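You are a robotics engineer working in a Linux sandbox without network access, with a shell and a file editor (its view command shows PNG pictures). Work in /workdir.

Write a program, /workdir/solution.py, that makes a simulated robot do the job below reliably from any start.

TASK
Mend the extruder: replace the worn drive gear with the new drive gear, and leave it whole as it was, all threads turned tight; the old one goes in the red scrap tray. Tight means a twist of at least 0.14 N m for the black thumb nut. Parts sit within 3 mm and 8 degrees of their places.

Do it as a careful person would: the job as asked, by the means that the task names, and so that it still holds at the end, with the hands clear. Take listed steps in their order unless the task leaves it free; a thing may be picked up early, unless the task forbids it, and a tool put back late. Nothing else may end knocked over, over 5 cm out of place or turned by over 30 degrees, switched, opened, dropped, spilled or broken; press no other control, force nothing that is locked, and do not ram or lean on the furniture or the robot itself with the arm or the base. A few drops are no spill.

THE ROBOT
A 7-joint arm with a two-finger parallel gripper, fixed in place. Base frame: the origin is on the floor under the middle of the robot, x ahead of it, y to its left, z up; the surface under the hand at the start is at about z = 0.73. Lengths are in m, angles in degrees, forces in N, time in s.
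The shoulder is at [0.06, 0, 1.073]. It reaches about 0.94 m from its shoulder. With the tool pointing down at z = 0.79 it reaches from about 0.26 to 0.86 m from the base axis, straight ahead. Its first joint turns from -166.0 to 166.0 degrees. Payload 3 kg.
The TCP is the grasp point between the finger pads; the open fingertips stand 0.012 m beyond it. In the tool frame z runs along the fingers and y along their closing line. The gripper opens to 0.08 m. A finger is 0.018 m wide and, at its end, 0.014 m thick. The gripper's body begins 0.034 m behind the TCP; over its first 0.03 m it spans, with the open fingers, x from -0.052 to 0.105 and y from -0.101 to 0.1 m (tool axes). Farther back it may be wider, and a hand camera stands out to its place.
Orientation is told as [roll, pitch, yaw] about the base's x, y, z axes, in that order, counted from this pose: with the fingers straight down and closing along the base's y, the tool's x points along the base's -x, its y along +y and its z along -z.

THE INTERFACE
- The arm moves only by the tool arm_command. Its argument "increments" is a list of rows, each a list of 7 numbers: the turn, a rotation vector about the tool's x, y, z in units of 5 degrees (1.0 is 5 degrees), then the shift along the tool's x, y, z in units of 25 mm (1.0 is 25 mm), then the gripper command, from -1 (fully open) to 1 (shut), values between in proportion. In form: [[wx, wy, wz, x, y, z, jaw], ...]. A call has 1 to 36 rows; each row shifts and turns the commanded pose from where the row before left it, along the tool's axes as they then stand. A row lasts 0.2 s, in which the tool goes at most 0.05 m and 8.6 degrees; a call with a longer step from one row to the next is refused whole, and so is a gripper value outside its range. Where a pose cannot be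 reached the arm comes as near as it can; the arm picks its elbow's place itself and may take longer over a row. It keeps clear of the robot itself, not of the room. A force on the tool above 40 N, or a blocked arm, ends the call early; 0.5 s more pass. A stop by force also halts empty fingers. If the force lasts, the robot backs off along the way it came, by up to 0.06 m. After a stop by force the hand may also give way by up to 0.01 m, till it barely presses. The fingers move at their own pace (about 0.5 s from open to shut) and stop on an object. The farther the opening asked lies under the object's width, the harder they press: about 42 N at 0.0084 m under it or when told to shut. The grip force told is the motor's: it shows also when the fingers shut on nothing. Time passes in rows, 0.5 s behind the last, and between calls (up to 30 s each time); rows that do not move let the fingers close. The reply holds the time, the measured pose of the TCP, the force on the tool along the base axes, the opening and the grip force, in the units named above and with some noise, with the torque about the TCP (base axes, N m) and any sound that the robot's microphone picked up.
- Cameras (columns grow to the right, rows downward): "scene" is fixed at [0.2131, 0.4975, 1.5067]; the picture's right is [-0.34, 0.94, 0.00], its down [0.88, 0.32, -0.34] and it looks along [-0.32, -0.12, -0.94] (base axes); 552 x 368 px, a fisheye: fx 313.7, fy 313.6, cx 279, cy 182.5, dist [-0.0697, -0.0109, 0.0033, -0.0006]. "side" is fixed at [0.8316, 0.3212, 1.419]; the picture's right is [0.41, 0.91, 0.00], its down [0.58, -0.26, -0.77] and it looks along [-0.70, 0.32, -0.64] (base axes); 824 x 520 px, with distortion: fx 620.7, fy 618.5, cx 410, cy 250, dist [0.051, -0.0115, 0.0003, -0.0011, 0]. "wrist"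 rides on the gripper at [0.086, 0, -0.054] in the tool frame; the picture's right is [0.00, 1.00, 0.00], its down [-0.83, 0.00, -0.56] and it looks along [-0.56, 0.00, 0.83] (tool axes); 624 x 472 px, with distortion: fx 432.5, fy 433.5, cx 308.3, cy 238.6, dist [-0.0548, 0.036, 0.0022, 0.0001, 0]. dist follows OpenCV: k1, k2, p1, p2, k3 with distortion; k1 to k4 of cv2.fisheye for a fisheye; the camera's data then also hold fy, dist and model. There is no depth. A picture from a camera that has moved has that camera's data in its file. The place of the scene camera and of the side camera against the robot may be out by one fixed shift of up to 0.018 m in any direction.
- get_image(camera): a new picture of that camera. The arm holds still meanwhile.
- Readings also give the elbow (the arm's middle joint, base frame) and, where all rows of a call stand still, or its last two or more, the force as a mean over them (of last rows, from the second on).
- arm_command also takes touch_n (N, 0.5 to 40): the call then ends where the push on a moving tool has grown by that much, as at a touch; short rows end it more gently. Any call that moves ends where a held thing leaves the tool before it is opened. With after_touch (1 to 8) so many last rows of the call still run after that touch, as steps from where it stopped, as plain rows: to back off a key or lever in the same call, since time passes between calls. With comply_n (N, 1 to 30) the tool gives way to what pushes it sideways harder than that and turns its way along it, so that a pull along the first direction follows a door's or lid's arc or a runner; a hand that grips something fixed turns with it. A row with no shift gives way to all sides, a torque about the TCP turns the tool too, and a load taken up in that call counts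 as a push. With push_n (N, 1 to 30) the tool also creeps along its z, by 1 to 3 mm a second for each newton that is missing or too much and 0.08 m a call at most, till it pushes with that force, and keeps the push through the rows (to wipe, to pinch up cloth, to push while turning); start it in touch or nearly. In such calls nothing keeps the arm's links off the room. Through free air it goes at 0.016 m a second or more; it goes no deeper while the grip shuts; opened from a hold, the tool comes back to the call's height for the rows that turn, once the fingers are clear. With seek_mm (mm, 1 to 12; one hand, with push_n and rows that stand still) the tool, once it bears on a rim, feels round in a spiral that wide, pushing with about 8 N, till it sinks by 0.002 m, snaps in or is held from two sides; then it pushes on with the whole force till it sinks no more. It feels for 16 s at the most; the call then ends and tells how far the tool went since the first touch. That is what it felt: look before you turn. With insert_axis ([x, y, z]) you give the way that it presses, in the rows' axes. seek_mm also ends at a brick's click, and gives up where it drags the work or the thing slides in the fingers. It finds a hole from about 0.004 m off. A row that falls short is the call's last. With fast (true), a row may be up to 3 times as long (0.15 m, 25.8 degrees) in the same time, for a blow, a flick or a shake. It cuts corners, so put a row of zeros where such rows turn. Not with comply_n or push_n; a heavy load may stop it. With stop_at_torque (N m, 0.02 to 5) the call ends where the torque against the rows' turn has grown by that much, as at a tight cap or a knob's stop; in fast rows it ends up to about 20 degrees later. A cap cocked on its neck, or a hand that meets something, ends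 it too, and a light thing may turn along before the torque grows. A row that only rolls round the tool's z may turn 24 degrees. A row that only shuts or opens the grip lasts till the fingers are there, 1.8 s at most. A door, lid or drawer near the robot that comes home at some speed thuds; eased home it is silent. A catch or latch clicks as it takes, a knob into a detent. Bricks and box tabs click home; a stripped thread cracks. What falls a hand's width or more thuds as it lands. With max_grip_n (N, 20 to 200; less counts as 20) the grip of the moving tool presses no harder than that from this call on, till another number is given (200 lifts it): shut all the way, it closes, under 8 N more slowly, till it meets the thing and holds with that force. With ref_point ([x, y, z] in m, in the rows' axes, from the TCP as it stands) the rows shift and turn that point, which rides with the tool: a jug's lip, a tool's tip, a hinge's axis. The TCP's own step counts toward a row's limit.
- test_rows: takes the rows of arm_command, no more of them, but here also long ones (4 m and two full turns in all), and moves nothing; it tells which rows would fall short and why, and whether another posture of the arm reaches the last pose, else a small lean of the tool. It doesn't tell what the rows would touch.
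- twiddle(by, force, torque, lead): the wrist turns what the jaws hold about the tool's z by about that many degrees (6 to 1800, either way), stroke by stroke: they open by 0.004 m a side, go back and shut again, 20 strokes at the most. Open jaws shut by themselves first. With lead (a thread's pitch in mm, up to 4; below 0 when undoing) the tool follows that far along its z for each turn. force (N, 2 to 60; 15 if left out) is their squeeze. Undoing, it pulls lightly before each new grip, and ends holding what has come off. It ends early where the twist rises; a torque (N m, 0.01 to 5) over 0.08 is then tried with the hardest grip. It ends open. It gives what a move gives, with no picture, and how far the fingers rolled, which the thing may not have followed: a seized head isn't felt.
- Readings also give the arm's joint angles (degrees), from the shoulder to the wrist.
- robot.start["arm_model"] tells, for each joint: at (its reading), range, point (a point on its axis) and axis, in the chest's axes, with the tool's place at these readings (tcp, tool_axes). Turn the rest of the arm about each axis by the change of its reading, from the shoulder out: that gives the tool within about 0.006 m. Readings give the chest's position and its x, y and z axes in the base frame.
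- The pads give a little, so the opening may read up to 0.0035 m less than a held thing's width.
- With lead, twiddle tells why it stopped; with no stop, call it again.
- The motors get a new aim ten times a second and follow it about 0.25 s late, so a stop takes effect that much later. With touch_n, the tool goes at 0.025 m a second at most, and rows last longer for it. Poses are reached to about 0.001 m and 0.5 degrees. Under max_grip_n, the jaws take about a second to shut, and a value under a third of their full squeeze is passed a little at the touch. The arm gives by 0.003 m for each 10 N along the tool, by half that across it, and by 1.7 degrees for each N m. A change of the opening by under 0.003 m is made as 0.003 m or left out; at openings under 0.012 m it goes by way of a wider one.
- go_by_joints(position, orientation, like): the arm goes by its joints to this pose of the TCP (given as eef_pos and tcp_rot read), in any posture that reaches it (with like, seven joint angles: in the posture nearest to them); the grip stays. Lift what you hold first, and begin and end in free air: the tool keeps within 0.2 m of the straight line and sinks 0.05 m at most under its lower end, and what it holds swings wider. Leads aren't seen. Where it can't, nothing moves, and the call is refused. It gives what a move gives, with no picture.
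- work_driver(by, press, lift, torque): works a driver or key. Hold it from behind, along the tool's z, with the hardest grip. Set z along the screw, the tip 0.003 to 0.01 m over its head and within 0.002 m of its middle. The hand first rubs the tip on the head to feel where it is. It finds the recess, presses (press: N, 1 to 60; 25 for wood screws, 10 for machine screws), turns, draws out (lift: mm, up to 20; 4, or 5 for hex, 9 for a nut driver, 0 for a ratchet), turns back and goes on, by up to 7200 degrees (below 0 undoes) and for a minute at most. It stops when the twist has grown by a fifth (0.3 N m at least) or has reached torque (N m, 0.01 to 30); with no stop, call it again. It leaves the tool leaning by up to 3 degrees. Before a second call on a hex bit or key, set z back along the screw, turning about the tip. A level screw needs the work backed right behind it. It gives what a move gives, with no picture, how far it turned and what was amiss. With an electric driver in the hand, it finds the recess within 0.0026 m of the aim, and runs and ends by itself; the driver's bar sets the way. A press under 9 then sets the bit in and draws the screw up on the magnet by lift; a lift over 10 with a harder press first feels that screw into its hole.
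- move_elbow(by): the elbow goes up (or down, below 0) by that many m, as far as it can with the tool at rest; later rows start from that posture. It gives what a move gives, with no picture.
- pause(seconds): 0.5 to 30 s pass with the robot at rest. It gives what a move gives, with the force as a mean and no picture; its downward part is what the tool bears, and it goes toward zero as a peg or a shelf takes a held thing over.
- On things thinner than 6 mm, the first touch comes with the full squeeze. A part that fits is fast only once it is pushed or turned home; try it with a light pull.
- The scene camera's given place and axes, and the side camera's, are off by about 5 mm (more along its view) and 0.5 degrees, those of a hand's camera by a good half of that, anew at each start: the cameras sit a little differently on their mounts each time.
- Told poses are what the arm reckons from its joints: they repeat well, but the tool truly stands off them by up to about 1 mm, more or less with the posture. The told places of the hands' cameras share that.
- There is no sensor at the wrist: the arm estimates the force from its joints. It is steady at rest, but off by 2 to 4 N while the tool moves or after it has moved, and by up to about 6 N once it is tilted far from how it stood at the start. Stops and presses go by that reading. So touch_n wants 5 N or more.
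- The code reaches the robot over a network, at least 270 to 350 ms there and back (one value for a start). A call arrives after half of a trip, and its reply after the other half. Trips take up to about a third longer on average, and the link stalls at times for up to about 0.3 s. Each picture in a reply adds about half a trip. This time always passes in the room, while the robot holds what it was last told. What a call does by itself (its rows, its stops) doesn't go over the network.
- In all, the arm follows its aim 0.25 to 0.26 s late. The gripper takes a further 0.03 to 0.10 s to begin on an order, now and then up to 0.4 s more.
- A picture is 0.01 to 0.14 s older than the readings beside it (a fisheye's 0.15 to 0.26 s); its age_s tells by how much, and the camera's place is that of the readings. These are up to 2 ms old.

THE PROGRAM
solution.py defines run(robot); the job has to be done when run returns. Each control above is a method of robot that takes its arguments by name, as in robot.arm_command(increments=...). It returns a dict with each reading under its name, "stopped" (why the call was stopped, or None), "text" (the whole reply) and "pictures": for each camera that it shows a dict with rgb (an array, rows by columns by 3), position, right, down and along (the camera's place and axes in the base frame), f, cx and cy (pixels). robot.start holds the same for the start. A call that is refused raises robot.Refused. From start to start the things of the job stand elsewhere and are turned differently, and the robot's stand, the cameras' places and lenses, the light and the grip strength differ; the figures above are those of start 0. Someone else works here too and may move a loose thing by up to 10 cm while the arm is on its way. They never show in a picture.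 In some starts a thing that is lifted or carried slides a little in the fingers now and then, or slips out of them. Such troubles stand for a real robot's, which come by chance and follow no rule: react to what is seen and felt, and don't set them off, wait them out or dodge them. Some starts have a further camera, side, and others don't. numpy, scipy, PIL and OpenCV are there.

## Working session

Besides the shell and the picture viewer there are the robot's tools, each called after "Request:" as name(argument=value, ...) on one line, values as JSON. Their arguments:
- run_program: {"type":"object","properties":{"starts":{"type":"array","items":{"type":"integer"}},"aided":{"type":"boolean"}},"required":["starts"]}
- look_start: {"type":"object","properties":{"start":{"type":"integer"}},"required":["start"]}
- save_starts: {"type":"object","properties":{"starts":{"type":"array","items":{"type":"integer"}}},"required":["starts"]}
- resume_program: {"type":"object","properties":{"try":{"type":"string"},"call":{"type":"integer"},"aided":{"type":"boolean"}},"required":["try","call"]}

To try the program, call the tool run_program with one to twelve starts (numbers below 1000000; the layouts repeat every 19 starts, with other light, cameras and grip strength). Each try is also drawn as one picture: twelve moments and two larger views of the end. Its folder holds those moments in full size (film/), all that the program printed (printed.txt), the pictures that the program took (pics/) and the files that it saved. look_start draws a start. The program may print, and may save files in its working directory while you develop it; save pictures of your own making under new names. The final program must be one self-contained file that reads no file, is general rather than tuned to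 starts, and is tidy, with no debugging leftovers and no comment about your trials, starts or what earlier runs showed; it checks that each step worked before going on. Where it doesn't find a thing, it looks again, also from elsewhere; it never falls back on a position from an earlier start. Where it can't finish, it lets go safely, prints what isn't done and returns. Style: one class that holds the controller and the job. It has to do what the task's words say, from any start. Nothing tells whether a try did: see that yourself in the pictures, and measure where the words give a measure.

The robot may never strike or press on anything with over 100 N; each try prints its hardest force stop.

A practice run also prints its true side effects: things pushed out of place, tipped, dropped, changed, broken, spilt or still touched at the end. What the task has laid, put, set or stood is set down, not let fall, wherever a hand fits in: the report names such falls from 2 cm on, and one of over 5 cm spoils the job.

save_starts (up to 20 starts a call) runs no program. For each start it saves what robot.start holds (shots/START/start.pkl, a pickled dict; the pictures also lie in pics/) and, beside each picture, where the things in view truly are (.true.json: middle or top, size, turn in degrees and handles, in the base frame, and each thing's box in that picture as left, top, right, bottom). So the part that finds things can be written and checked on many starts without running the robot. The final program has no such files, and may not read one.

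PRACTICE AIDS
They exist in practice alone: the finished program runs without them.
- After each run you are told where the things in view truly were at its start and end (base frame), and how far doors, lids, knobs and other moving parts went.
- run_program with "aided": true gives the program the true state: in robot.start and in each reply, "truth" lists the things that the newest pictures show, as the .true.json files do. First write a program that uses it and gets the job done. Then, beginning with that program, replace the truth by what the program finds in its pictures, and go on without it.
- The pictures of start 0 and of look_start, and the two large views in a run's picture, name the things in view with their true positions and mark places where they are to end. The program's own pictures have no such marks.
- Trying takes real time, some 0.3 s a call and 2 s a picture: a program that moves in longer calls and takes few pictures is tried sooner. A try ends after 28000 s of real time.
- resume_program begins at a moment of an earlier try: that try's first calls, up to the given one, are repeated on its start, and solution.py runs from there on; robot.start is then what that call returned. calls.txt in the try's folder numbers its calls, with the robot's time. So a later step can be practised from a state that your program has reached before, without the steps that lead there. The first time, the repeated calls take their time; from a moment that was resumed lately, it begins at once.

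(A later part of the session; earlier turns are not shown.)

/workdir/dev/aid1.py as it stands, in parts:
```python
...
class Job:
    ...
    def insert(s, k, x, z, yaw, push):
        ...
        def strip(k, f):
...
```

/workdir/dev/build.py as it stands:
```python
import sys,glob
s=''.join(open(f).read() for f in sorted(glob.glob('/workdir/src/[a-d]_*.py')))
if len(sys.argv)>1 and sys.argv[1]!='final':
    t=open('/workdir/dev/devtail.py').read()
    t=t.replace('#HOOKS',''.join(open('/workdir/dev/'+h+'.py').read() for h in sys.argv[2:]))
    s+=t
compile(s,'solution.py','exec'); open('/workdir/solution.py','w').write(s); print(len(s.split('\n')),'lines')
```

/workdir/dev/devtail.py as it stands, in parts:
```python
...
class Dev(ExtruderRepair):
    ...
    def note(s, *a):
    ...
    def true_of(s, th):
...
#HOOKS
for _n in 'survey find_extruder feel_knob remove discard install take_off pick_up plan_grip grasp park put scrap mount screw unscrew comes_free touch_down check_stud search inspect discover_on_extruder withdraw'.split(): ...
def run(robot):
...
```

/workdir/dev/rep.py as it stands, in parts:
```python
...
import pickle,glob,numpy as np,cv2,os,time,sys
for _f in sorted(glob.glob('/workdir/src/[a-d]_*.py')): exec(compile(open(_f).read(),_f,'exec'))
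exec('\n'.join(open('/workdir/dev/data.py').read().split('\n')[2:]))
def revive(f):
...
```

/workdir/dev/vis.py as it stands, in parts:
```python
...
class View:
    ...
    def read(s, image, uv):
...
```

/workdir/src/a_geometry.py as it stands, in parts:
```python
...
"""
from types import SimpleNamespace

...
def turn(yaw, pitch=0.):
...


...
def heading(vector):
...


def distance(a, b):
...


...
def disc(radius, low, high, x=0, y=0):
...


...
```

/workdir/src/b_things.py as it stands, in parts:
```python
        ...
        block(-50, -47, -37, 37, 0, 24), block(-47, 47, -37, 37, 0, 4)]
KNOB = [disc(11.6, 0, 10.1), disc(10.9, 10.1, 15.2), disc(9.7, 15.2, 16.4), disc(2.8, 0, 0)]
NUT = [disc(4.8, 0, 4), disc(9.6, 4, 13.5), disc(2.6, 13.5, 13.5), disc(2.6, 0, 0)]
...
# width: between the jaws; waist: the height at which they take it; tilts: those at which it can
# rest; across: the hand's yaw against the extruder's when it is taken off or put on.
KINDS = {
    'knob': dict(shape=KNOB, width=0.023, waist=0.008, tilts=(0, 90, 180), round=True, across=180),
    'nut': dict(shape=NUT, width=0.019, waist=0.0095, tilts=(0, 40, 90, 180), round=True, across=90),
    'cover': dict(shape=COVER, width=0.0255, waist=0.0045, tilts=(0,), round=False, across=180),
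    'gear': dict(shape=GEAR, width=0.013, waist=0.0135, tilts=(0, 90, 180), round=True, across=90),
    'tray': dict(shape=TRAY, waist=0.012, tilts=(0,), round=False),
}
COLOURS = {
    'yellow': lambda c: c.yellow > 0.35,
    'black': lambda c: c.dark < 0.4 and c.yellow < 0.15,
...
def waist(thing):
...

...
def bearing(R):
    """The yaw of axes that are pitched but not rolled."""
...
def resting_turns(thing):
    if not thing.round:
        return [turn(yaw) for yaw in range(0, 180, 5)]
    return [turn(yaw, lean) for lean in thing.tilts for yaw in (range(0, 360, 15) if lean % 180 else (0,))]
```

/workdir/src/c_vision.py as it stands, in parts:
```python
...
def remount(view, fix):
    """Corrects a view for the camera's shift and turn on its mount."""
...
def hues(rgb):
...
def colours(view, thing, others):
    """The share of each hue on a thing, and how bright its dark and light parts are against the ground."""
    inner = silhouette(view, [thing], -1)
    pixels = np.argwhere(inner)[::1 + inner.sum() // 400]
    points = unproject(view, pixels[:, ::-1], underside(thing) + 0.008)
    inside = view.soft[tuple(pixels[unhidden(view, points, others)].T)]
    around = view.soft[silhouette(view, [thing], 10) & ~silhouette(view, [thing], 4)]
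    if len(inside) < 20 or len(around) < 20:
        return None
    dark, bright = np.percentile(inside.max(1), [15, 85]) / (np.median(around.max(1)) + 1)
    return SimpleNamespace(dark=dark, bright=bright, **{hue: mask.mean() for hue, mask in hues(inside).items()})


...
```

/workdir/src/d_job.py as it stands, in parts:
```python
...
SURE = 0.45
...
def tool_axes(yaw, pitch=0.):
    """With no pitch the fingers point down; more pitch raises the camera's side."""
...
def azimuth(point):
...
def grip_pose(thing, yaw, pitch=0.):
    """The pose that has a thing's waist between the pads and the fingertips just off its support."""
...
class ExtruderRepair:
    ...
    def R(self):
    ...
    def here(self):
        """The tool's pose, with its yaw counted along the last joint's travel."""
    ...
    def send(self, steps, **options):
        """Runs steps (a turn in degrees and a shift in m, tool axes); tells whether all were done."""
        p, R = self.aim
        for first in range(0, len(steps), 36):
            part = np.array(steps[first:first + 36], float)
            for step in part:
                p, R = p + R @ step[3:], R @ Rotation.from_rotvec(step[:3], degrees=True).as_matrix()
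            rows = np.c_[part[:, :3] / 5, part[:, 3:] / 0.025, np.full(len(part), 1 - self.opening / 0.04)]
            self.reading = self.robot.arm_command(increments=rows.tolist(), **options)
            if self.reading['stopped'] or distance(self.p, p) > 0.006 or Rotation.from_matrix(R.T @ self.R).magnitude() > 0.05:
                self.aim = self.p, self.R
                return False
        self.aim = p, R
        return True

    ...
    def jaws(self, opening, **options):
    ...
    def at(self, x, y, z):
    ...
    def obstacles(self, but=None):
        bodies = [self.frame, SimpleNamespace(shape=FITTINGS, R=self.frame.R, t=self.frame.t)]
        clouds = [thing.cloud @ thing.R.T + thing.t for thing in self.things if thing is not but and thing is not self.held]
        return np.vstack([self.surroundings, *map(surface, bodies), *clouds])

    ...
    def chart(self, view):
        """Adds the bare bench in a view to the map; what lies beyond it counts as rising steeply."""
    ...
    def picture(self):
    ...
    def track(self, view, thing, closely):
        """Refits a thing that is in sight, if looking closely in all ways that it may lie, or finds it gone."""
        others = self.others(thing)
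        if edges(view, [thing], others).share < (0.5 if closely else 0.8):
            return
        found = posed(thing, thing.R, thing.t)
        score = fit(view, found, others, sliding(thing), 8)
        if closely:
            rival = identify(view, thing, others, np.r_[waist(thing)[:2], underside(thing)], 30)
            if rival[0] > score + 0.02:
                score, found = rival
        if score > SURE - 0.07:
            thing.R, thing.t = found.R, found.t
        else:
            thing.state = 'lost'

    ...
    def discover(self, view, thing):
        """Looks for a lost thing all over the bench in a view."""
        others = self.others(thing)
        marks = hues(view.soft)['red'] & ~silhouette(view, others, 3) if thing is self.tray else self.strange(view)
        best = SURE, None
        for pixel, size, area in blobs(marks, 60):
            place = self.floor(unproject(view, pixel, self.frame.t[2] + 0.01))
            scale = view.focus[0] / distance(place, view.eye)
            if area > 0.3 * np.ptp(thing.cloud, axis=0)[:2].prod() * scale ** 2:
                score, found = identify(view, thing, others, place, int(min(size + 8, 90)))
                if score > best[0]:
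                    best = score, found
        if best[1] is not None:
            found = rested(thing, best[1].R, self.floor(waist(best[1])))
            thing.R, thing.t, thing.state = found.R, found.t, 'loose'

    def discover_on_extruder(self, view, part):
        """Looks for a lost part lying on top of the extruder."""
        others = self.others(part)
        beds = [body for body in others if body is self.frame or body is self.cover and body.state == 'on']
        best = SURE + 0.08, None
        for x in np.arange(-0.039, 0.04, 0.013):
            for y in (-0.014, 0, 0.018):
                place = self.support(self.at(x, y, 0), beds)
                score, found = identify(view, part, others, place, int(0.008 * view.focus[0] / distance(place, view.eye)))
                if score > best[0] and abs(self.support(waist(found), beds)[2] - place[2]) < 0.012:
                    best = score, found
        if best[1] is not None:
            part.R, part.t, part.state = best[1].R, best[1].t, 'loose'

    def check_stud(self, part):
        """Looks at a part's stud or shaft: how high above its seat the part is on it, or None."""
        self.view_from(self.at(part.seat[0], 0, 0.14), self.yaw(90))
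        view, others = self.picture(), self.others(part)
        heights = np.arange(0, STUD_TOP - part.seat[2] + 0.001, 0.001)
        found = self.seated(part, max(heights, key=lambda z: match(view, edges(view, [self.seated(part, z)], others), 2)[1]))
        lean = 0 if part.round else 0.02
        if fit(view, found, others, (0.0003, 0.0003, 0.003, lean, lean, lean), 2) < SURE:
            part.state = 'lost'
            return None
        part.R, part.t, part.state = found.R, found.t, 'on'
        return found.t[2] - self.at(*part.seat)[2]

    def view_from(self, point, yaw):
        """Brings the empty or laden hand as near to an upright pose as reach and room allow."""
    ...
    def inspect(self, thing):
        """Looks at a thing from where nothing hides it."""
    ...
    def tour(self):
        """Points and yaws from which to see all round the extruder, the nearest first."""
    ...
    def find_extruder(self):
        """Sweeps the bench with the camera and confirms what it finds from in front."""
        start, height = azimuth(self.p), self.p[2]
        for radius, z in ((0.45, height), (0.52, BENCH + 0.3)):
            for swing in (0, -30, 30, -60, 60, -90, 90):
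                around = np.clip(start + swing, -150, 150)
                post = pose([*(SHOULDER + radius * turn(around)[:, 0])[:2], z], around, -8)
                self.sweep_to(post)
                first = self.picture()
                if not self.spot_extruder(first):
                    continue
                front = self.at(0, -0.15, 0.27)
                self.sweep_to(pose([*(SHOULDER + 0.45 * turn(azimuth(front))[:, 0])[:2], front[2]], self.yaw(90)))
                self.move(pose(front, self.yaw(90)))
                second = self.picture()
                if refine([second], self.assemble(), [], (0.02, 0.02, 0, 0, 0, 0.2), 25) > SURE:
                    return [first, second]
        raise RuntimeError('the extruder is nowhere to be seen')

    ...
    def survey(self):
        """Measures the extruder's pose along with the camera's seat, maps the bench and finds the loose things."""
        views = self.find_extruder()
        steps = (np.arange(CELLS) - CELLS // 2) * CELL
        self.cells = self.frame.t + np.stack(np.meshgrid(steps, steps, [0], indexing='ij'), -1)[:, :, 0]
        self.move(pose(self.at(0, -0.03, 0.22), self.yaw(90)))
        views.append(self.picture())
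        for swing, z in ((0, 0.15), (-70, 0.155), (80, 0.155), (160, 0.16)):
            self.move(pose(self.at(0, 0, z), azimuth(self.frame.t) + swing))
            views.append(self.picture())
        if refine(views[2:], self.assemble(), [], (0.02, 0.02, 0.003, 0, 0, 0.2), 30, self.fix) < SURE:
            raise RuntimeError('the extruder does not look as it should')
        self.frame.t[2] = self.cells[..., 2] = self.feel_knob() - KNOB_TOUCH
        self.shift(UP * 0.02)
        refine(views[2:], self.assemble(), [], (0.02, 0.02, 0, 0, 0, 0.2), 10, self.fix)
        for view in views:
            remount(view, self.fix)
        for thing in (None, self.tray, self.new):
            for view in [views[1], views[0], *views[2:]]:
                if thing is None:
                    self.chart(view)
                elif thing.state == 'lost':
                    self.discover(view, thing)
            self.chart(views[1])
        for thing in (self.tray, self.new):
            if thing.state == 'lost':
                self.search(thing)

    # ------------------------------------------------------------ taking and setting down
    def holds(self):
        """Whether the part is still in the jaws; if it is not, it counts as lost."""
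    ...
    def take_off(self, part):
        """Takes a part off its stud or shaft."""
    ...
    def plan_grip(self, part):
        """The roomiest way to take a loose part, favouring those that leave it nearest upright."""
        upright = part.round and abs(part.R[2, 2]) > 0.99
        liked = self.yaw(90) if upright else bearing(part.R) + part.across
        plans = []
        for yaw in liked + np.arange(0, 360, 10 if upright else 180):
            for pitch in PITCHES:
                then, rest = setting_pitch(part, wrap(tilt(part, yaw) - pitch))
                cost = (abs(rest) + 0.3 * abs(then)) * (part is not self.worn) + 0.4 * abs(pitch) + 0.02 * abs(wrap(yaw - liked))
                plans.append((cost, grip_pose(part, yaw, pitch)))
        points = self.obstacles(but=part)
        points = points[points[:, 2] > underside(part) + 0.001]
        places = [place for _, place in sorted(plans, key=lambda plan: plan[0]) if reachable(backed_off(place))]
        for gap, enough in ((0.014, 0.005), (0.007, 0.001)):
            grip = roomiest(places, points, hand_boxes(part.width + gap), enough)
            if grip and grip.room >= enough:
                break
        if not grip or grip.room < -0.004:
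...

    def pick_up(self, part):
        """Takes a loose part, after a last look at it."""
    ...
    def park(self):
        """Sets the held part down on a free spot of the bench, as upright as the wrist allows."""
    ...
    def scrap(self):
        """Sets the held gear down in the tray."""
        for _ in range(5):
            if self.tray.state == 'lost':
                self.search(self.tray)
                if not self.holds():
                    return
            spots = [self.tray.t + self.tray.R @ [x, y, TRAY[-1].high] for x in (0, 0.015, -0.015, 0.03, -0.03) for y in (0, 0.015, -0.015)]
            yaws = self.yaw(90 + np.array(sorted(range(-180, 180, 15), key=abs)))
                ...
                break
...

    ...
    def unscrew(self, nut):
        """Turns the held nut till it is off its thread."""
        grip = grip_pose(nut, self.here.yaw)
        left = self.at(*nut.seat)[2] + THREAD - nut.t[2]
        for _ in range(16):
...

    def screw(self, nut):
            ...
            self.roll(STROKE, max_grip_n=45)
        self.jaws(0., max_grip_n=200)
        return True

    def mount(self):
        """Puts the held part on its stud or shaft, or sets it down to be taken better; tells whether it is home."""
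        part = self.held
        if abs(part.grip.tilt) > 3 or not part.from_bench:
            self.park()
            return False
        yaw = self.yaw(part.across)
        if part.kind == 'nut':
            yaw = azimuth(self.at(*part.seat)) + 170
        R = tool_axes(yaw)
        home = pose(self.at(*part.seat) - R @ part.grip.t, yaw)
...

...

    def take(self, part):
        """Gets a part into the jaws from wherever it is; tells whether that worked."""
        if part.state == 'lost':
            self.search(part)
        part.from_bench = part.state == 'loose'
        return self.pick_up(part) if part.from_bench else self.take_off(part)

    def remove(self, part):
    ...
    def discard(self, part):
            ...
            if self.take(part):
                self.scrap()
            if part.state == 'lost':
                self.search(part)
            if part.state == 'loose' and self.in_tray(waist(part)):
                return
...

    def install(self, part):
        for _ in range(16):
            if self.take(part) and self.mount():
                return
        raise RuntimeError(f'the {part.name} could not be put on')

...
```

```bash
cd /workdir && cat > dev/ed.py <<'EOF'
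def edit(path, *pairs):
    s=open('/workdir/'+path).read()
    for a,b in zip(pairs[::2],pairs[1::2]):
        assert s.count(a)==1,(s.count(a),a)
        s=s.replace(a,b)
    open('/workdir/'+path,'w').write(s)
def method(name,text,path='src/d_job.py'):
    import re
    s=open('/workdir/'+path).read()
    m=re.search(r'^( *)def %s\(.*\n(?:\1 .*\n|\n(?=\1 ))*'%name,s,re.M); assert m,name
    open('/workdir/'+path,'w').write(s[:m.start()]+text.strip('\n')+('\n' if text.strip() else '')+s[m.end()+(not text.strip()):])
EOF
python - <<'EOF'
import sys; sys.path.insert(0,'/workdir/dev')
from ed import *
edit('src/b_things.py',
"KNOB = [disc(11.6, 0, 10.1), disc(10.9, 10.1, 15.2), disc(9.7, 15.2, 16.4), disc(2.8, 0, 0)]",
"KNOB = [disc(11.3, 0, 10.1), disc(10.8, 10.1, 15.9), disc(2.8, 0, 0)]",
"""# rest; across: the hand's yaw against the extruder's when it is taken off or put on.""",
"""# rest; across: the hand's yaw against its own when it is put on; sure: the least score of a sighting.""",
"round=True, across=180),","round=True, across=180, sure=0.37),",
"tilts=(0, 40, 90, 180), round=True, across=90),","tilts=(0, 40, 90, 180), round=True, across=90, sure=0.45),",
"round=False, across=180),","round=False, across=180, sure=0.45),",
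"tilts=(0, 90, 180), round=True, across=90),","tilts=(0, 90, 180), round=True, across=90, sure=0.45),",
"tilts=(0,), round=False),","tilts=(0,), round=False, sure=0.4),",
"'yellow': lambda c: c.yellow > 0.35,","'yellow': lambda c: c.yellow > 0.35 and c.yellow_beside < 0.25,",
"""    if not thing.round:
        return [turn(yaw) for yaw in range(0, 180, 5)]
    return [turn(yaw, lean) for lean in thing.tilts for yaw in (range(0, 360, 15) if lean % 180 else (0,))]""",
"""    \"\"\"All turns in which a thing may rest; of those that look alike, the nearest to its last one.\"\"\"
    last = bearing(thing.R)
    if not thing.round:
        return [turn(last + yaw) for yaw in range(-90, 90, 5)]
    return [turn(last + yaw, lean) for lean in thing.tilts for yaw in (range(0, 360, 15) if lean % 180 else (0,))]""")
edit('src/c_vision.py',
"""    return SimpleNamespace(dark=dark, bright=bright, **{hue""","""    return SimpleNamespace(dark=dark, bright=bright, yellow_beside=hues(around)['yellow'].mean(),
                           **{hue""")
edit('src/d_job.py',
"if score > SURE - 0.07:","if score > thing.sure - 0.07:",
"""        best = SURE, None
        for pixel, size""","""        best = thing.sure, None
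        for pixel, size""",
"best = SURE + 0.08, None","best = part.sure + 0.08, None",
"lean, lean, lean), 2) < SURE:","lean, lean, lean), 2) < part.sure:",
"for thing in self.things if thing is not but and thing is not self.held]","for thing in self.things\n                  if thing is not but and thing.state in ('on', 'loose')]",
"return [first, second]","return [second, first]",
"""        for view in views:
            remount(view, self.fix)
        for thing in (None, self.tray, self.new):
            for view in [views[1], views[0], *views[2:]]:
                if thing is None:
                    self.chart(view)
                elif thing.state == 'lost':
                    self.discover(view, thing)
            self.chart(views[1])
        for thing in (self.tray, self.new):
            if thing.state == 'lost':
                self.search(thing)
""","""        for view in views:
            remount(view, self.fix)
            self.chart(view)
        for thing in (self.tray, self.new):
            thing.R = self.frame.R
            for view in views:
                if thing.state == 'lost':
                    self.discover(view, thing)
            self.locate(thing)
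            self.chart(views[0])
""",
"liked = self.yaw(90) if upright else bearing(part.R) + part.across","liked = bearing(part.R) + part.across",
"""            if self.tray.state == 'lost':
                self.search(self.tray)
                if not self.holds():
                    return
""","""            self.locate(self.tray)
            if not self.holds():
                return
""",
"""        grip = grip_pose(nut, self.here.yaw)
        left""","""        self.jaws(0., max_grip_n=200)
        grip = grip_pose(nut, self.here.yaw)
        left""",
"""        self.jaws(0., max_grip_n=200)
        return True""","""        return True""",
"if abs(part.grip.tilt) > 3 or not part.from_bench:","if abs(part.grip.tilt) > 3:",
"""        yaw = self.yaw(part.across)
        if part.kind == 'nut':
            yaw = azimuth(self.at(*part.seat)) + 170
""","""        yaw = self.yaw(part.across if part.round else heading(part.grip.R[:, 0] * [-1, -1, 1]))
        if part.kind == 'nut':
            yaw = azimuth(self.at(*part.seat)) + 170
""")
method('search','''
    def glance(self, point, yaw, thing):
        self.view_from(point, yaw)
        view = self.look()
        self.chart(view)
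        if thing.state == 'lost':
            self.discover(view, thing)

    def search(self, thing):
        """Looks for a lost thing where it last was, on its stud, round about and on the extruder."""
        last = waist(thing)
        stops = [(np.r_[last[:2], self.frame.t[2] + 0.18], azimuth(last))] * bool(thing.t.any()) + self.tour()
        looks = [partial(self.glance, point, yaw) for point, yaw in stops]
        if thing is not self.tray and thing.t.any():
            near = distance(last[:2], self.frame.t[:2]) < 0.07
            looks[6:6] = [partial(self.discover_on_extruder, yaw) for yaw in (90, 160, 20)]
            looks.insert(0 if near else 4, self.check_stud)
        for look in looks:
            look(thing)
            if thing.state == 'loose':
                self.inspect(thing)
            if thing.state != 'lost':
                return
        raise RuntimeError(f'the {thing.name} is nowhere to be seen')

    def locate(self, thing):
        if thing.state == 'lost':
            self.search(thing)
''')
edit('src/d_job.py',
'''    def discover_on_extruder(self, view, part):
        """Looks for a lost part lying on top of the extruder."""
        others = self.others(part)
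''','''    def discover_on_extruder(self, yaw, part):
        """Looks for a lost part lying on top of the extruder."""
        self.view_from(self.at(0, 0, 0.14), self.yaw(yaw))
        view, others = self.picture(), self.others(part)
''')
method('take','''
    def take(self, part):
        """Gets a part into the jaws from wherever it is; tells whether that worked."""
        self.locate(part)
        return self.pick_up(part) if part.state == 'loose' else self.take_off(part)
''')
edit('src/d_job.py',
"""                self.park()
            if part.state == 'lost':
                self.search(part)
""","""                self.park()
            self.locate(part)
""",
"""                self.scrap()
            if part.state == 'lost':
                self.search(part)
""","""                self.scrap()
            self.locate(part)
""",
"""            if self.take(part) and self.mount():
                return
""","""            self.locate(part)
            if part.state == 'on':
                self.remove(part)
            if self.pick_up(part) and self.mount():
                return
""")
edit('src/a_geometry.py',"from types import","from functools import partial\nfrom types import")
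EOF
export OMP_NUM_THREADS=1; python - <<'EOF'
exec(open('/workdir/dev/rep.py').read().split("if __name__")[0])
for hy,py in ((170,-10),(100,-80),(30,10),(200,30)):
    G=tool_axes(hy).T@turn(py); print(hy-py, heading(G[:,0]*[-1,-1,1]))
EOF
cat > dev/h_torque.py <<'EOF'
_roll=Dev.roll
def _nutyaw(s):
    o=s.true_of(s.held) if s.held else None
    return o and (o['yaw'],o['centre'][2])
def roll(s,angle,**k):
    if 'max_grip_n' not in k: return _roll(s,angle,**k)
    X=(0.24,0.3)[s.held is s.nuts[1]]; y0=s.here.yaw; ok=_roll(s,angle,stop_at_torque=X,**k); gone=y0-s.here.yaw
    if not ok: _roll(s,angle-gone)
    s.trips=getattr(s,'trips',[])+['-' if ok else '%.0f'%gone]
    if len(s.trips)==10: s.note('TRIPS',X,*s.trips,'grip',s.reading['grip_force']); s.trips=[]
    return True
Dev.roll=roll
_unscrew=Dev.unscrew
def unscrew(s,nut):
    if not getattr(s,'tested',0):
        s.tested=1; y=s.here; s.robot.get_image(camera='wrist'); a=_nutyaw(s)
        s.jaws(0.031); s.roll(-100); s.jaws(0.,max_grip_n=45); _roll(s,100); s.robot.get_image(camera='wrist')
        s.note('OVERTIGHTEN',a,_nutyaw(s),s.reading['grip_force'])
    return _unscrew(s,nut)
Dev.unscrew=unscrew
EOF
sed -i "s/'survey find_extruder/'survey glance find_extruder/" dev/devtail.py; python dev/build.py dev h_torque
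```

```text
180 -180.0
180 180.0
20 19.999999999999996
170 170.0
1363 lines
```

Request:
run_program(starts=[32,33,34,36,39,40,42,43,46,48,49,56], aided=true)

```text
start 32: the program ran to its end; ended at 698 s after 406 calls; force stops 0; side effects: none; picture: runs/017_start32/film.png
truly, at the start (base frame, m): new drive gear middle [0.024, 0.585, 0.739], turned 166.0 degrees; extruder cover middle [0.246, 0.7, 0.801], turned -3.0 degrees; black thumb nut middle [0.207, 0.702, 0.813], turned -3.0 degrees; black thumb nut middle [0.285, 0.698, 0.813], turned -3.0 degrees; feed knob middle [0.246, 0.7, 0.817], turned -3.0 degrees; worn drive gear middle [0.246, 0.7, 0.786], turned -3.0 degrees; red scrap tray top [0.339, 0.619, 0.734], turned -168.0 degrees; blue fuse middle [-0.12, 0.673, 0.749], turned -3.0 degrees; red fuse middle [-0.172, 0.676, 0.749], turned -3.0 degrees; grey relay middle [-0.144, 0.722, 0.753], turned -3.0 degrees
truly, at the end (base frame, m): new drive gear middle [0.246, 0.7, 0.786], turned 166.0 degrees; extruder cover middle [0.246, 0.7, 0.801], turned -3.0 degrees; black thumb nut middle [0.207, 0.702, 0.813], turned 53.0 degrees; black thumb nut middle [0.285, 0.698, 0.813], turned -118.0 degrees; feed knob middle [0.246, 0.7, 0.817], turned -3.0 degrees; worn drive gear middle [0.339, 0.619, 0.743], turned -3.0 degrees; red scrap tray top [0.34, 0.619, 0.734], turned -168.0 degrees; red scrap tray middle [0.34, 0.619, 0.742], turned -168.0 degrees; extruder leaflet middle [0.291, 0.85, 0.863], turned -9.0 degrees; blue fuse middle [-0.12, 0.673, 0.749], turned -3.0 degrees
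80 OVERTIGHTEN (-3.0, 0.813) (-32.0, 0.813) 48.0
565 TRIPS 0.3 - - - - - 179 - - 15 - grip 48.2
The extruder is mended and the worn gear is in the scrap tray.
time 698 calls 406 pictures 28 cpu 10

start 33: the program ran to its end; ended at 766 s after 413 calls; force stops 0; side effects: none; picture: runs/017_start33/film.png
truly, at the start (base frame, m): new drive gear middle [0.317, 0.65, 0.739], turned -140.0 degrees; extruder cover middle [0.24, 0.746, 0.801], turned -8.0 degrees; black thumb nut middle [0.202, 0.752, 0.813], turned -8.0 degrees; black thumb nut middle [0.279, 0.74, 0.813], turned -8.0 degrees; feed knob middle [0.24, 0.746, 0.817], turned -8.0 degrees; worn drive gear middle [0.24, 0.746, 0.786], turned -8.0 degrees; red scrap tray top [0.371, 0.722, 0.734], turned 160.0 degrees
truly, at the end (base frame, m): new drive gear middle [0.24, 0.746, 0.786], turned -133.0 degrees; extruder cover middle [0.24, 0.746, 0.801], turned -8.0 degrees; black thumb nut middle [0.202, 0.752, 0.813], turned 72.0 degrees; black thumb nut middle [0.279, 0.74, 0.813], turned -120.0 degrees; feed knob middle [0.24, 0.746, 0.818], turned -8.0 degrees; worn drive gear middle [0.372, 0.722, 0.743], turned -53.0 degrees; red scrap tray top [0.371, 0.722, 0.734], turned 160.0 degrees; red scrap tray middle [0.371, 0.722, 0.742], turned 160.0 degrees; extruder leaflet middle [0.228, 0.944, 0.863], turned -12.0 degrees; blue fuse middle [-0.127, 0.753, 0.749], turned -8.0 degrees
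98 OVERTIGHTEN (-8.0, 0.813) (-38.0, 0.813) 44.5
624 TRIPS 0.3 42 - - - - - - - 5 - grip 44.3
The extruder is mended and the worn gear is in the scrap tray.
time 766 calls 413 pictures 31 cpu 15

start 34: the program ran to its end; ended at 762 s after 414 calls; force stops 0; side effects: none; picture: runs/017_start34/film.png
truly, at the start (base frame, m): new drive gear middle [0.066, 0.528, 0.739], turned 18.0 degrees; extruder cover middle [0.197, 0.625, 0.801], turned -6.0 degrees; black thumb nut middle [0.158, 0.629, 0.813], turned -6.0 degrees; black thumb nut middle [0.236, 0.622, 0.813], turned -6.0 degrees; feed knob middle [0.197, 0.625, 0.817], turned -6.0 degrees; worn drive gear middle [0.197, 0.625, 0.786], turned -6.0 degrees; red scrap tray top [0.388, 0.627, 0.734], turned -6.0 degrees; blue fuse middle [-0.17, 0.614, 0.749], turned -6.0 degrees; grey relay middle [-0.191, 0.664, 0.753], turned -6.0 degrees; red fuse middle [-0.222, 0.619, 0.749], turned -6.0 degrees; fuse holder middle [-0.191, 0.668, 0.738], turned -6.0 degrees; green terminal plug middle [-0.186, 0.718, 0.748], turned -6.0 degrees; extruder leaflet middle [0.297, 0.834, 0.863], turned -5.0 degrees; red scrap tray middle [0.388, 0.627, 0.742], turned -6.0 degrees
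truly, at the end (base frame, m): new drive gear middle [0.197, 0.626, 0.786], turned -16.0 degrees; extruder cover middle [0.198, 0.626, 0.801], turned -5.0 degrees; black thumb nut middle [0.158, 0.629, 0.813], turned 92.0 degrees; black thumb nut middle [0.236, 0.622, 0.813], turned -155.0 degrees; feed knob middle [0.197, 0.625, 0.817], turned -5.0 degrees; worn drive gear middle [0.386, 0.627, 0.743], turned -6.0 degrees; red scrap tray top [0.388, 0.627, 0.734], turned -6.0 degrees; red scrap tray middle [0.388, 0.627, 0.742], turned -6.0 degrees; extruder leaflet middle [0.297, 0.834, 0.863], turned -5.0 degrees; blue fuse middle [-0.17, 0.614, 0.749], turned -6.0 degrees
85 OVERTIGHTEN (-5.0, 0.813) (-34.0, 0.813) 43.9
617 TRIPS 0.3 - - - - - - - 236 11 - grip 43.7
The extruder is mended and the worn gear is in the scrap tray.
time 762 calls 414 pictures 31 cpu 10

start 36: the program ran to its end; ended at 761 s after 408 calls; force stops 0; side effects: none; picture: runs/017_start36/film.png
truly, at the start (base frame, m): new drive gear middle [0.237, 0.756, 0.739], turned 105.0 degrees; extruder cover middle [0.323, 0.694, 0.801], turned -4.0 degrees; black thumb nut middle [0.284, 0.697, 0.813], turned -4.0 degrees; black thumb nut middle [0.362, 0.692, 0.813], turned -4.0 degrees; feed knob middle [0.323, 0.694, 0.817], turned -4.0 degrees; worn drive gear middle [0.323, 0.694, 0.786], turned -4.0 degrees; red scrap tray top [0.372, 0.601, 0.734], turned -51.0 degrees; blue fuse middle [-0.043, 0.67, 0.749], turned -4.0 degrees; red scrap tray middle [0.372, 0.601, 0.742], turned -51.0 degrees; grey relay middle [-0.066, 0.72, 0.753], turned -4.0 degrees; fuse holder middle [-0.066, 0.724, 0.738], turned -4.0 degrees; green terminal plug middle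 [-0.063, 0.773, 0.748], turned -4.0 degrees
truly, at the end (base frame, m): new drive gear middle [0.323, 0.695, 0.786], turned 95.0 degrees; extruder cover middle [0.323, 0.695, 0.801], turned -4.0 degrees; black thumb nut middle [0.284, 0.697, 0.813], turned 114.0 degrees; black thumb nut middle [0.362, 0.692, 0.813], turned -123.0 degrees; feed knob middle [0.323, 0.694, 0.817], turned -3.0 degrees; worn drive gear middle [0.372, 0.601, 0.743], turned -19.0 degrees; red scrap tray top [0.372, 0.602, 0.734], turned -51.0 degrees; red scrap tray middle [0.372, 0.602, 0.742], turned -51.0 degrees; extruder leaflet middle [0.41, 0.923, 0.863], turned -3.0 degrees; blue fuse middle [-0.043, 0.67, 0.749], turned -4.0 degrees
90 OVERTIGHTEN (-4.0, 0.813) (-30.0, 0.813) 42.3
618 TRIPS 0.3 - - 17 - - - - - 10 - grip 41.5
The extruder is mended and the worn gear is in the scrap tray.
time 761 calls 408 pictures 29 cpu 12

start 39: the program ran to its end; ended at 844 s after 446 calls; force stops 1, the hardest at 40 N; side effects: none; picture: runs/017_start39/film.png
truly, at the start (base frame, m): new drive gear middle [0.232, 0.69, 0.739], turned 121.0 degrees; extruder cover middle [0.319, 0.723, 0.801], turned -9.0 degrees; black thumb nut middle [0.281, 0.729, 0.813], turned -9.0 degrees; black thumb nut middle [0.358, 0.717, 0.813], turned -9.0 degrees; feed knob middle [0.319, 0.723, 0.817], turned -9.0 degrees; worn drive gear middle [0.319, 0.723, 0.786], turned -9.0 degrees; red scrap tray top [0.424, 0.743, 0.734], turned -133.0 degrees
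truly, at the end (base frame, m): new drive gear middle [0.319, 0.723, 0.786], turned -39.0 degrees; extruder cover middle [0.319, 0.724, 0.801], turned -9.0 degrees; black thumb nut middle [0.281, 0.729, 0.813], turned 143.0 degrees; black thumb nut middle [0.358, 0.717, 0.813], turned 102.0 degrees; feed knob middle [0.319, 0.723, 0.817], turned -8.0 degrees; worn drive gear middle [0.417, 0.732, 0.743], turned -71.0 degrees; red scrap tray top [0.425, 0.743, 0.734], turned -133.0 degrees; red scrap tray middle [0.425, 0.743, 0.742], turned -133.0 degrees; extruder leaflet middle [0.325, 0.937, 0.863], turned -9.0 degrees; blue fuse middle [-0.048, 0.734, 0.749], turned -9.0 degrees
91 OVERTIGHTEN (-9.0, 0.813) (-37.0, 0.813) 49.1
347 LOST FROM JAWS cover 0.0047 take_off
475 LOST FROM JAWS cover 0.0 pick_up
704 TRIPS 0.3 - - - - - - - - 7 - grip 49.1
The extruder is mended and the worn gear is in the scrap tray.
time 843 calls 446 pictures 33 cpu 13

start 40: the program ran to its end; ended at 477 s after 272 calls; force stops 0; side effects: none; picture: runs/017_start40/film.png
truly, at the start (base frame, m): new drive gear middle [0.0, 0.648, 0.739], turned -39.0 degrees; extruder cover middle [0.051, 0.728, 0.801], turned 10.0 degrees; black thumb nut middle [0.013, 0.721, 0.813], turned 10.0 degrees; black thumb nut middle [0.09, 0.735, 0.813], turned 10.0 degrees; feed knob middle [0.051, 0.728, 0.817], turned 10.0 degrees; red scrap tray top [0.174, 0.779, 0.734], turned -107.0 degrees; red scrap tray middle [0.174, 0.779, 0.742], turned -107.0 degrees
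truly, at the end (base frame, m): new drive gear middle [0.051, 0.728, 0.786], turned -28.0 degrees; extruder cover middle [0.051, 0.727, 0.801], turned 10.0 degrees; black thumb nut middle [0.052, 0.574, 0.74], turned -3.0 degrees; black thumb nut middle [-0.076, 0.644, 0.737], turned -141.0 degrees; feed knob middle [0.125, 0.66, 0.739], turned -80.0 degrees; worn drive gear middle [0.175, 0.779, 0.743], turned 70.0 degrees; red scrap tray top [0.174, 0.779, 0.734], turned -107.0 degrees; red scrap tray middle [0.174, 0.779, 0.742], turned -107.0 degrees; extruder leaflet middle [-0.032, 0.943, 0.863], turned 9.0 degrees
84 OVERTIGHTEN (10.0, 0.813) (-17.0, 0.813) 43.8
454 LOST FROM JAWS first thumb nut 0.0 mount
463 GONE first thumb nut
Stopped, as the hand cannot get at the first thumb nut. Not done: put on the first thumb nut; put on the second thumb nut; put on the feed knob.
time 476 calls 272 pictures 27 cpu 11

start 42: the program ran to its end; ended at 837 s after 445 calls; force stops 0; side effects: none; picture: runs/017_start42/film.png
truly, at the start (base frame, m): new drive gear middle [0.59, -0.374, 0.739], turned -28.0 degrees; extruder cover middle [0.533, -0.396, 0.801], turned -99.0 degrees; black thumb nut middle [0.539, -0.357, 0.813], turned -99.0 degrees; black thumb nut middle [0.527, -0.434, 0.813], turned -99.0 degrees; feed knob middle [0.533, -0.396, 0.817], turned -99.0 degrees; worn drive gear middle [0.533, -0.396, 0.786], turned -99.0 degrees; red scrap tray top [0.432, -0.403, 0.734], turned -110.0 degrees; red scrap tray middle [0.432, -0.403, 0.742], turned -110.0 degrees
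truly, at the end (base frame, m): new drive gear middle [0.533, -0.396, 0.786], turned -18.0 degrees; extruder cover middle [0.534, -0.395, 0.801], turned -99.0 degrees; black thumb nut middle [0.539, -0.357, 0.813], turned -18.0 degrees; black thumb nut middle [0.527, -0.434, 0.813], turned 129.0 degrees; feed knob middle [0.533, -0.396, 0.817], turned -100.0 degrees; worn drive gear middle [0.434, -0.402, 0.743], turned -99.0 degrees; red scrap tray top [0.432, -0.403, 0.734], turned -110.0 degrees; red scrap tray middle [0.432, -0.403, 0.742], turned -110.0 degrees; extruder leaflet middle [0.773, -0.358, 0.863], turned -100.0 degrees
107 OVERTIGHTEN (-99.0, 0.813) (-126.0, 0.813) 42.3
468 GONE cover
687 TRIPS 0.3 - - - - - - - - 18 - grip 42.0
The extruder is mended and the worn gear is in the scrap tray.
time 837 calls 445 pictures 37 cpu 20

start 43: the program ran to its end; ended at 96 s after 56 calls; force stops 0; side effects: none; picture: runs/017_start43/film.png
truly, at the start (base frame, m): new drive gear middle [0.136, 0.541, 0.739], turned 173.0 degrees; extruder cover middle [0.16, 0.733, 0.801], turned 8.0 degrees; black thumb nut middle [0.121, 0.728, 0.813], turned 8.0 degrees; black thumb nut middle [0.198, 0.739, 0.813], turned 8.0 degrees; feed knob middle [0.16, 0.733, 0.817], turned 8.0 degrees; worn drive gear middle [0.16, 0.733, 0.786], turned 8.0 degrees; red scrap tray top [0.256, 0.671, 0.734], turned 62.0 degrees
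truly, at the end (base frame, m): new drive gear middle [0.136, 0.541, 0.739], turned 173.0 degrees; extruder cover middle [0.16, 0.733, 0.801], turned 8.0 degrees; black thumb nut middle [0.121, 0.728, 0.813], turned 8.0 degrees; black thumb nut middle [0.198, 0.739, 0.813], turned 8.0 degrees; feed knob middle [0.16, 0.733, 0.817], turned 8.0 degrees; worn drive gear middle [0.16, 0.733, 0.786], turned 8.0 degrees; red scrap tray top [0.256, 0.671, 0.734], turned 62.0 degrees; blue fuse middle [-0.195, 0.638, 0.749], turned 8.0 degrees; red fuse middle [-0.246, 0.631, 0.749], turned 8.0 degrees; grey relay middle [-0.227, 0.682, 0.753], turned 8.0 degrees; fuse holder middle [-0.227, 0.686, 0.738], turned 8.0 degrees; green terminal plug middle [-0.234, 0.736, 0.748], turned 8.0 degrees; fan bridge middle [-0.428, 0.755, 0.751], turned 8.0 degrees
Stopped, as the scrap tray is nowhere to be seen. Not done: find the extruder, the new gear and the tray; take off the feed knob; take off the first thumb nut; take off the second thumb nut; take off the cover; put the worn gear in the scrap tray; put on the new gear; put on the cover; put on the first thumb nut; put on the second thumb nut; put on the feed knob.
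time 95 calls 56 pictures 21 cpu 11

start 46: the program ran to its end; ended at 362 s after 206 calls; force stops 0; side effects: none; picture: runs/017_start46/film.png
truly, at the start (base frame, m): new drive gear middle [0.086, 0.712, 0.739], turned -150.0 degrees; extruder cover middle [0.173, 0.768, 0.801], turned 1.0 degrees; black thumb nut middle [0.134, 0.767, 0.813], turned 1.0 degrees; black thumb nut middle [0.212, 0.769, 0.813], turned 1.0 degrees; feed knob middle [0.173, 0.768, 0.817], turned 1.0 degrees; red scrap tray top [0.235, 0.838, 0.734], turned 0.0 degrees
truly, at the end (base frame, m): new drive gear middle [0.086, 0.712, 0.739], turned -150.0 degrees; extruder cover middle [0.197, 0.589, 0.734], turned -88.0 degrees; black thumb nut middle [0.155, 0.688, 0.737], turned 33.0 degrees; black thumb nut middle [0.294, 0.711, 0.737], turned -153.0 degrees; feed knob middle [0.234, 0.69, 0.739], turned -89.0 degrees; worn drive gear middle [0.096, 0.647, 0.739], turned 1.0 degrees; red scrap tray top [0.235, 0.838, 0.734], turned 0.0 degrees; red scrap tray middle [0.235, 0.838, 0.742], turned 0.0 degrees; extruder leaflet middle [0.18, 0.994, 0.863], turned 1.0 degrees; blue fuse middle [-0.19, 0.713, 0.749], turned 1.0 degrees
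84 OVERTIGHTEN (1.0, 0.813) (-26.0, 0.813) 41.9
Stopped, as the hand cannot get into the scrap tray. Not done: put the worn gear in the scrap tray; put on the new gear; put on the cover; put on the first thumb nut; put on the second thumb nut; put on the feed knob.
time 362 calls 206 pictures 17 cpu 7

start 48: the program ran to its end; ended at 758 s after 415 calls; force stops 0; side effects: none; picture: runs/017_start48/film.png
truly, at the start (base frame, m): new drive gear middle [0.51, -0.18, 0.739], turned -119.0 degrees; extruder cover middle [0.534, -0.363, 0.801], turned -101.0 degrees; black thumb nut middle [0.541, -0.325, 0.813], turned -101.0 degrees; black thumb nut middle [0.526, -0.402, 0.813], turned -101.0 degrees; feed knob middle [0.534, -0.363, 0.817], turned -101.0 degrees; worn drive gear middle [0.534, -0.363, 0.786], turned -101.0 degrees; red scrap tray top [0.436, -0.329, 0.734], turned -179.0 degrees
truly, at the end (base frame, m): new drive gear middle [0.534, -0.363, 0.786], turned -120.0 degrees; extruder cover middle [0.534, -0.363, 0.801], turned -101.0 degrees; black thumb nut middle [0.541, -0.325, 0.813], turned -4.0 degrees; black thumb nut middle [0.526, -0.402, 0.813], turned 130.0 degrees; feed knob middle [0.534, -0.363, 0.817], turned -101.0 degrees; worn drive gear middle [0.436, -0.329, 0.743], turned -149.0 degrees; red scrap tray top [0.436, -0.329, 0.734], turned -179.0 degrees; red scrap tray middle [0.436, -0.329, 0.742], turned -179.0 degrees; extruder leaflet middle [0.743, -0.317, 0.863], turned -93.0 degrees
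98 OVERTIGHTEN (-101.0, 0.813) (-129.0, 0.813) 45.7
616 TRIPS 0.3 - 72 109 - 18 65 - 239 7 - grip 45.5
The extruder is mended and the worn gear is in the scrap tray.
time 758 calls 415 pictures 30 cpu 18

start 49: the program ran to its end; ended at 848 s after 500 calls; force stops 0; side effects: none; picture: runs/017_start49/film.png
truly, at the start (base frame, m): new drive gear middle [0.476, -0.282, 0.739], turned 52.0 degrees; extruder cover middle [0.582, -0.298, 0.801], turned -93.0 degrees; black thumb nut middle [0.584, -0.259, 0.813], turned -93.0 degrees; black thumb nut middle [0.58, -0.337, 0.813], turned -93.0 degrees; feed knob middle [0.582, -0.298, 0.817], turned -93.0 degrees; worn drive gear middle [0.582, -0.298, 0.786], turned -93.0 degrees; red scrap tray top [0.579, -0.416, 0.734], turned 29.0 degrees; red scrap tray middle [0.579, -0.416, 0.742], turned 29.0 degrees
truly, at the end (base frame, m): new drive gear middle [0.582, -0.298, 0.786], turned 52.0 degrees; extruder cover middle [0.582, -0.298, 0.801], turned -93.0 degrees; black thumb nut middle [0.435, -0.307, 0.74], turned -157.0 degrees; black thumb nut middle [0.456, -0.412, 0.737], turned 129.0 degrees; feed knob middle [0.506, -0.214, 0.739], turned 147.0 degrees; worn drive gear middle [0.58, -0.416, 0.743], turned -138.0 degrees; red scrap tray top [0.579, -0.417, 0.734], turned 29.0 degrees; red scrap tray middle [0.579, -0.417, 0.742], turned 29.0 degrees; extruder leaflet middle [0.8, -0.304, 0.863], turned -86.0 degrees; blue fuse middle [0.553, 0.067, 0.749], turned -93.0 degrees
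97 OVERTIGHTEN (-93.0, 0.813) (-119.0, 0.813) 39.0
202 LOST FROM JAWS first thumb nut 0.0 park
389 GONE first thumb nut
469 LOST FROM JAWS first thumb nut 0.0138 grasp
494 LOST FROM JAWS first thumb nut 0.0138 grasp
519 LOST FROM JAWS first thumb nut 0.0138 grasp
545 LOST FROM JAWS first thumb nut 0.0137 grasp
570 LOST FROM JAWS first thumb nut 0.0138 grasp
594 LOST FROM JAWS first thumb nut 0.0138 grasp
620 LOST FROM JAWS first thumb nut 0.0137 grasp
644 LOST FROM JAWS first thumb nut 0.0138 grasp
667 LOST FROM JAWS first thumb nut 0.0138 grasp
693 LOST FROM JAWS first thumb nut 0.0138 grasp
717 LOST FROM JAWS first thumb nut 0.0138 grasp
744 LOST FROM JAWS first thumb nut 0.0138 grasp
769 LOST FROM JAWS first thumb nut 0.0138 grasp
793 LOST FROM JAWS first thumb nut 0.0138 grasp
817 LOST FROM JAWS first thumb nut 0.0138 grasp
842 LOST FROM JAWS first thumb nut 0.0138 grasp
Stopped, as the first thumb nut could not be put on. Not done: put on the first thumb nut; put on the second thumb nut; put on the feed knob.
time 848 calls 500 pictures 70 cpu 34

start 56: the program ran to its end; ended at 777 s after 446 calls; force stops 1, the hardest at 53 N; side effects: none; picture: runs/017_start56/film.png
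truly, at the start (base frame, m): new drive gear middle [0.566, 0.467, 0.739], turned 148.0 degrees; extruder cover middle [0.554, 0.538, 0.801], turned -35.0 degrees; black thumb nut middle [0.522, 0.561, 0.813], turned -35.0 degrees; black thumb nut middle [0.586, 0.516, 0.813], turned -35.0 degrees; feed knob middle [0.554, 0.538, 0.817], turned -35.0 degrees; red scrap tray top [0.446, 0.57, 0.734], turned -70.0 degrees
truly, at the end (base frame, m): new drive gear middle [0.554, 0.538, 0.786], turned 149.0 degrees; extruder cover middle [0.554, 0.537, 0.801], turned -35.0 degrees; black thumb nut middle [0.522, 0.561, 0.813], turned -147.0 degrees; black thumb nut middle [0.566, 0.365, 0.74], turned 88.0 degrees; feed knob middle [0.497, 0.456, 0.739], turned -125.0 degrees; worn drive gear middle [0.446, 0.569, 0.743], turned -50.0 degrees; red scrap tray top [0.446, 0.57, 0.734], turned -70.0 degrees; red scrap tray middle [0.446, 0.57, 0.742], turned -70.0 degrees; extruder leaflet middle [0.743, 0.681, 0.863], turned -31.0 degrees; blue fuse middle [0.229, 0.709, 0.749], turned -35.0 degrees
94 OVERTIGHTEN (-35.0, 0.813) (-61.0, 0.813) 41.9
313 LOST FROM JAWS second thumb nut 0.0 put
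493 GONE first thumb nut
648 LOST FROM JAWS second thumb nut 0.0137 grasp
670 LOST FROM JAWS second thumb nut 0.0137 grasp
695 LOST FROM JAWS second thumb nut 0.0137 grasp
718 LOST FROM JAWS second thumb nut 0.0137 grasp
742 LOST FROM JAWS second thumb nut 0.0137 grasp
766 LOST FROM JAWS second thumb nut 0.0137 grasp
Stopped, as the hand cannot get at the second thumb nut. Not done: put on the second thumb nut; put on the feed knob.
time 776 calls 446 pictures 49 cpu 22
```

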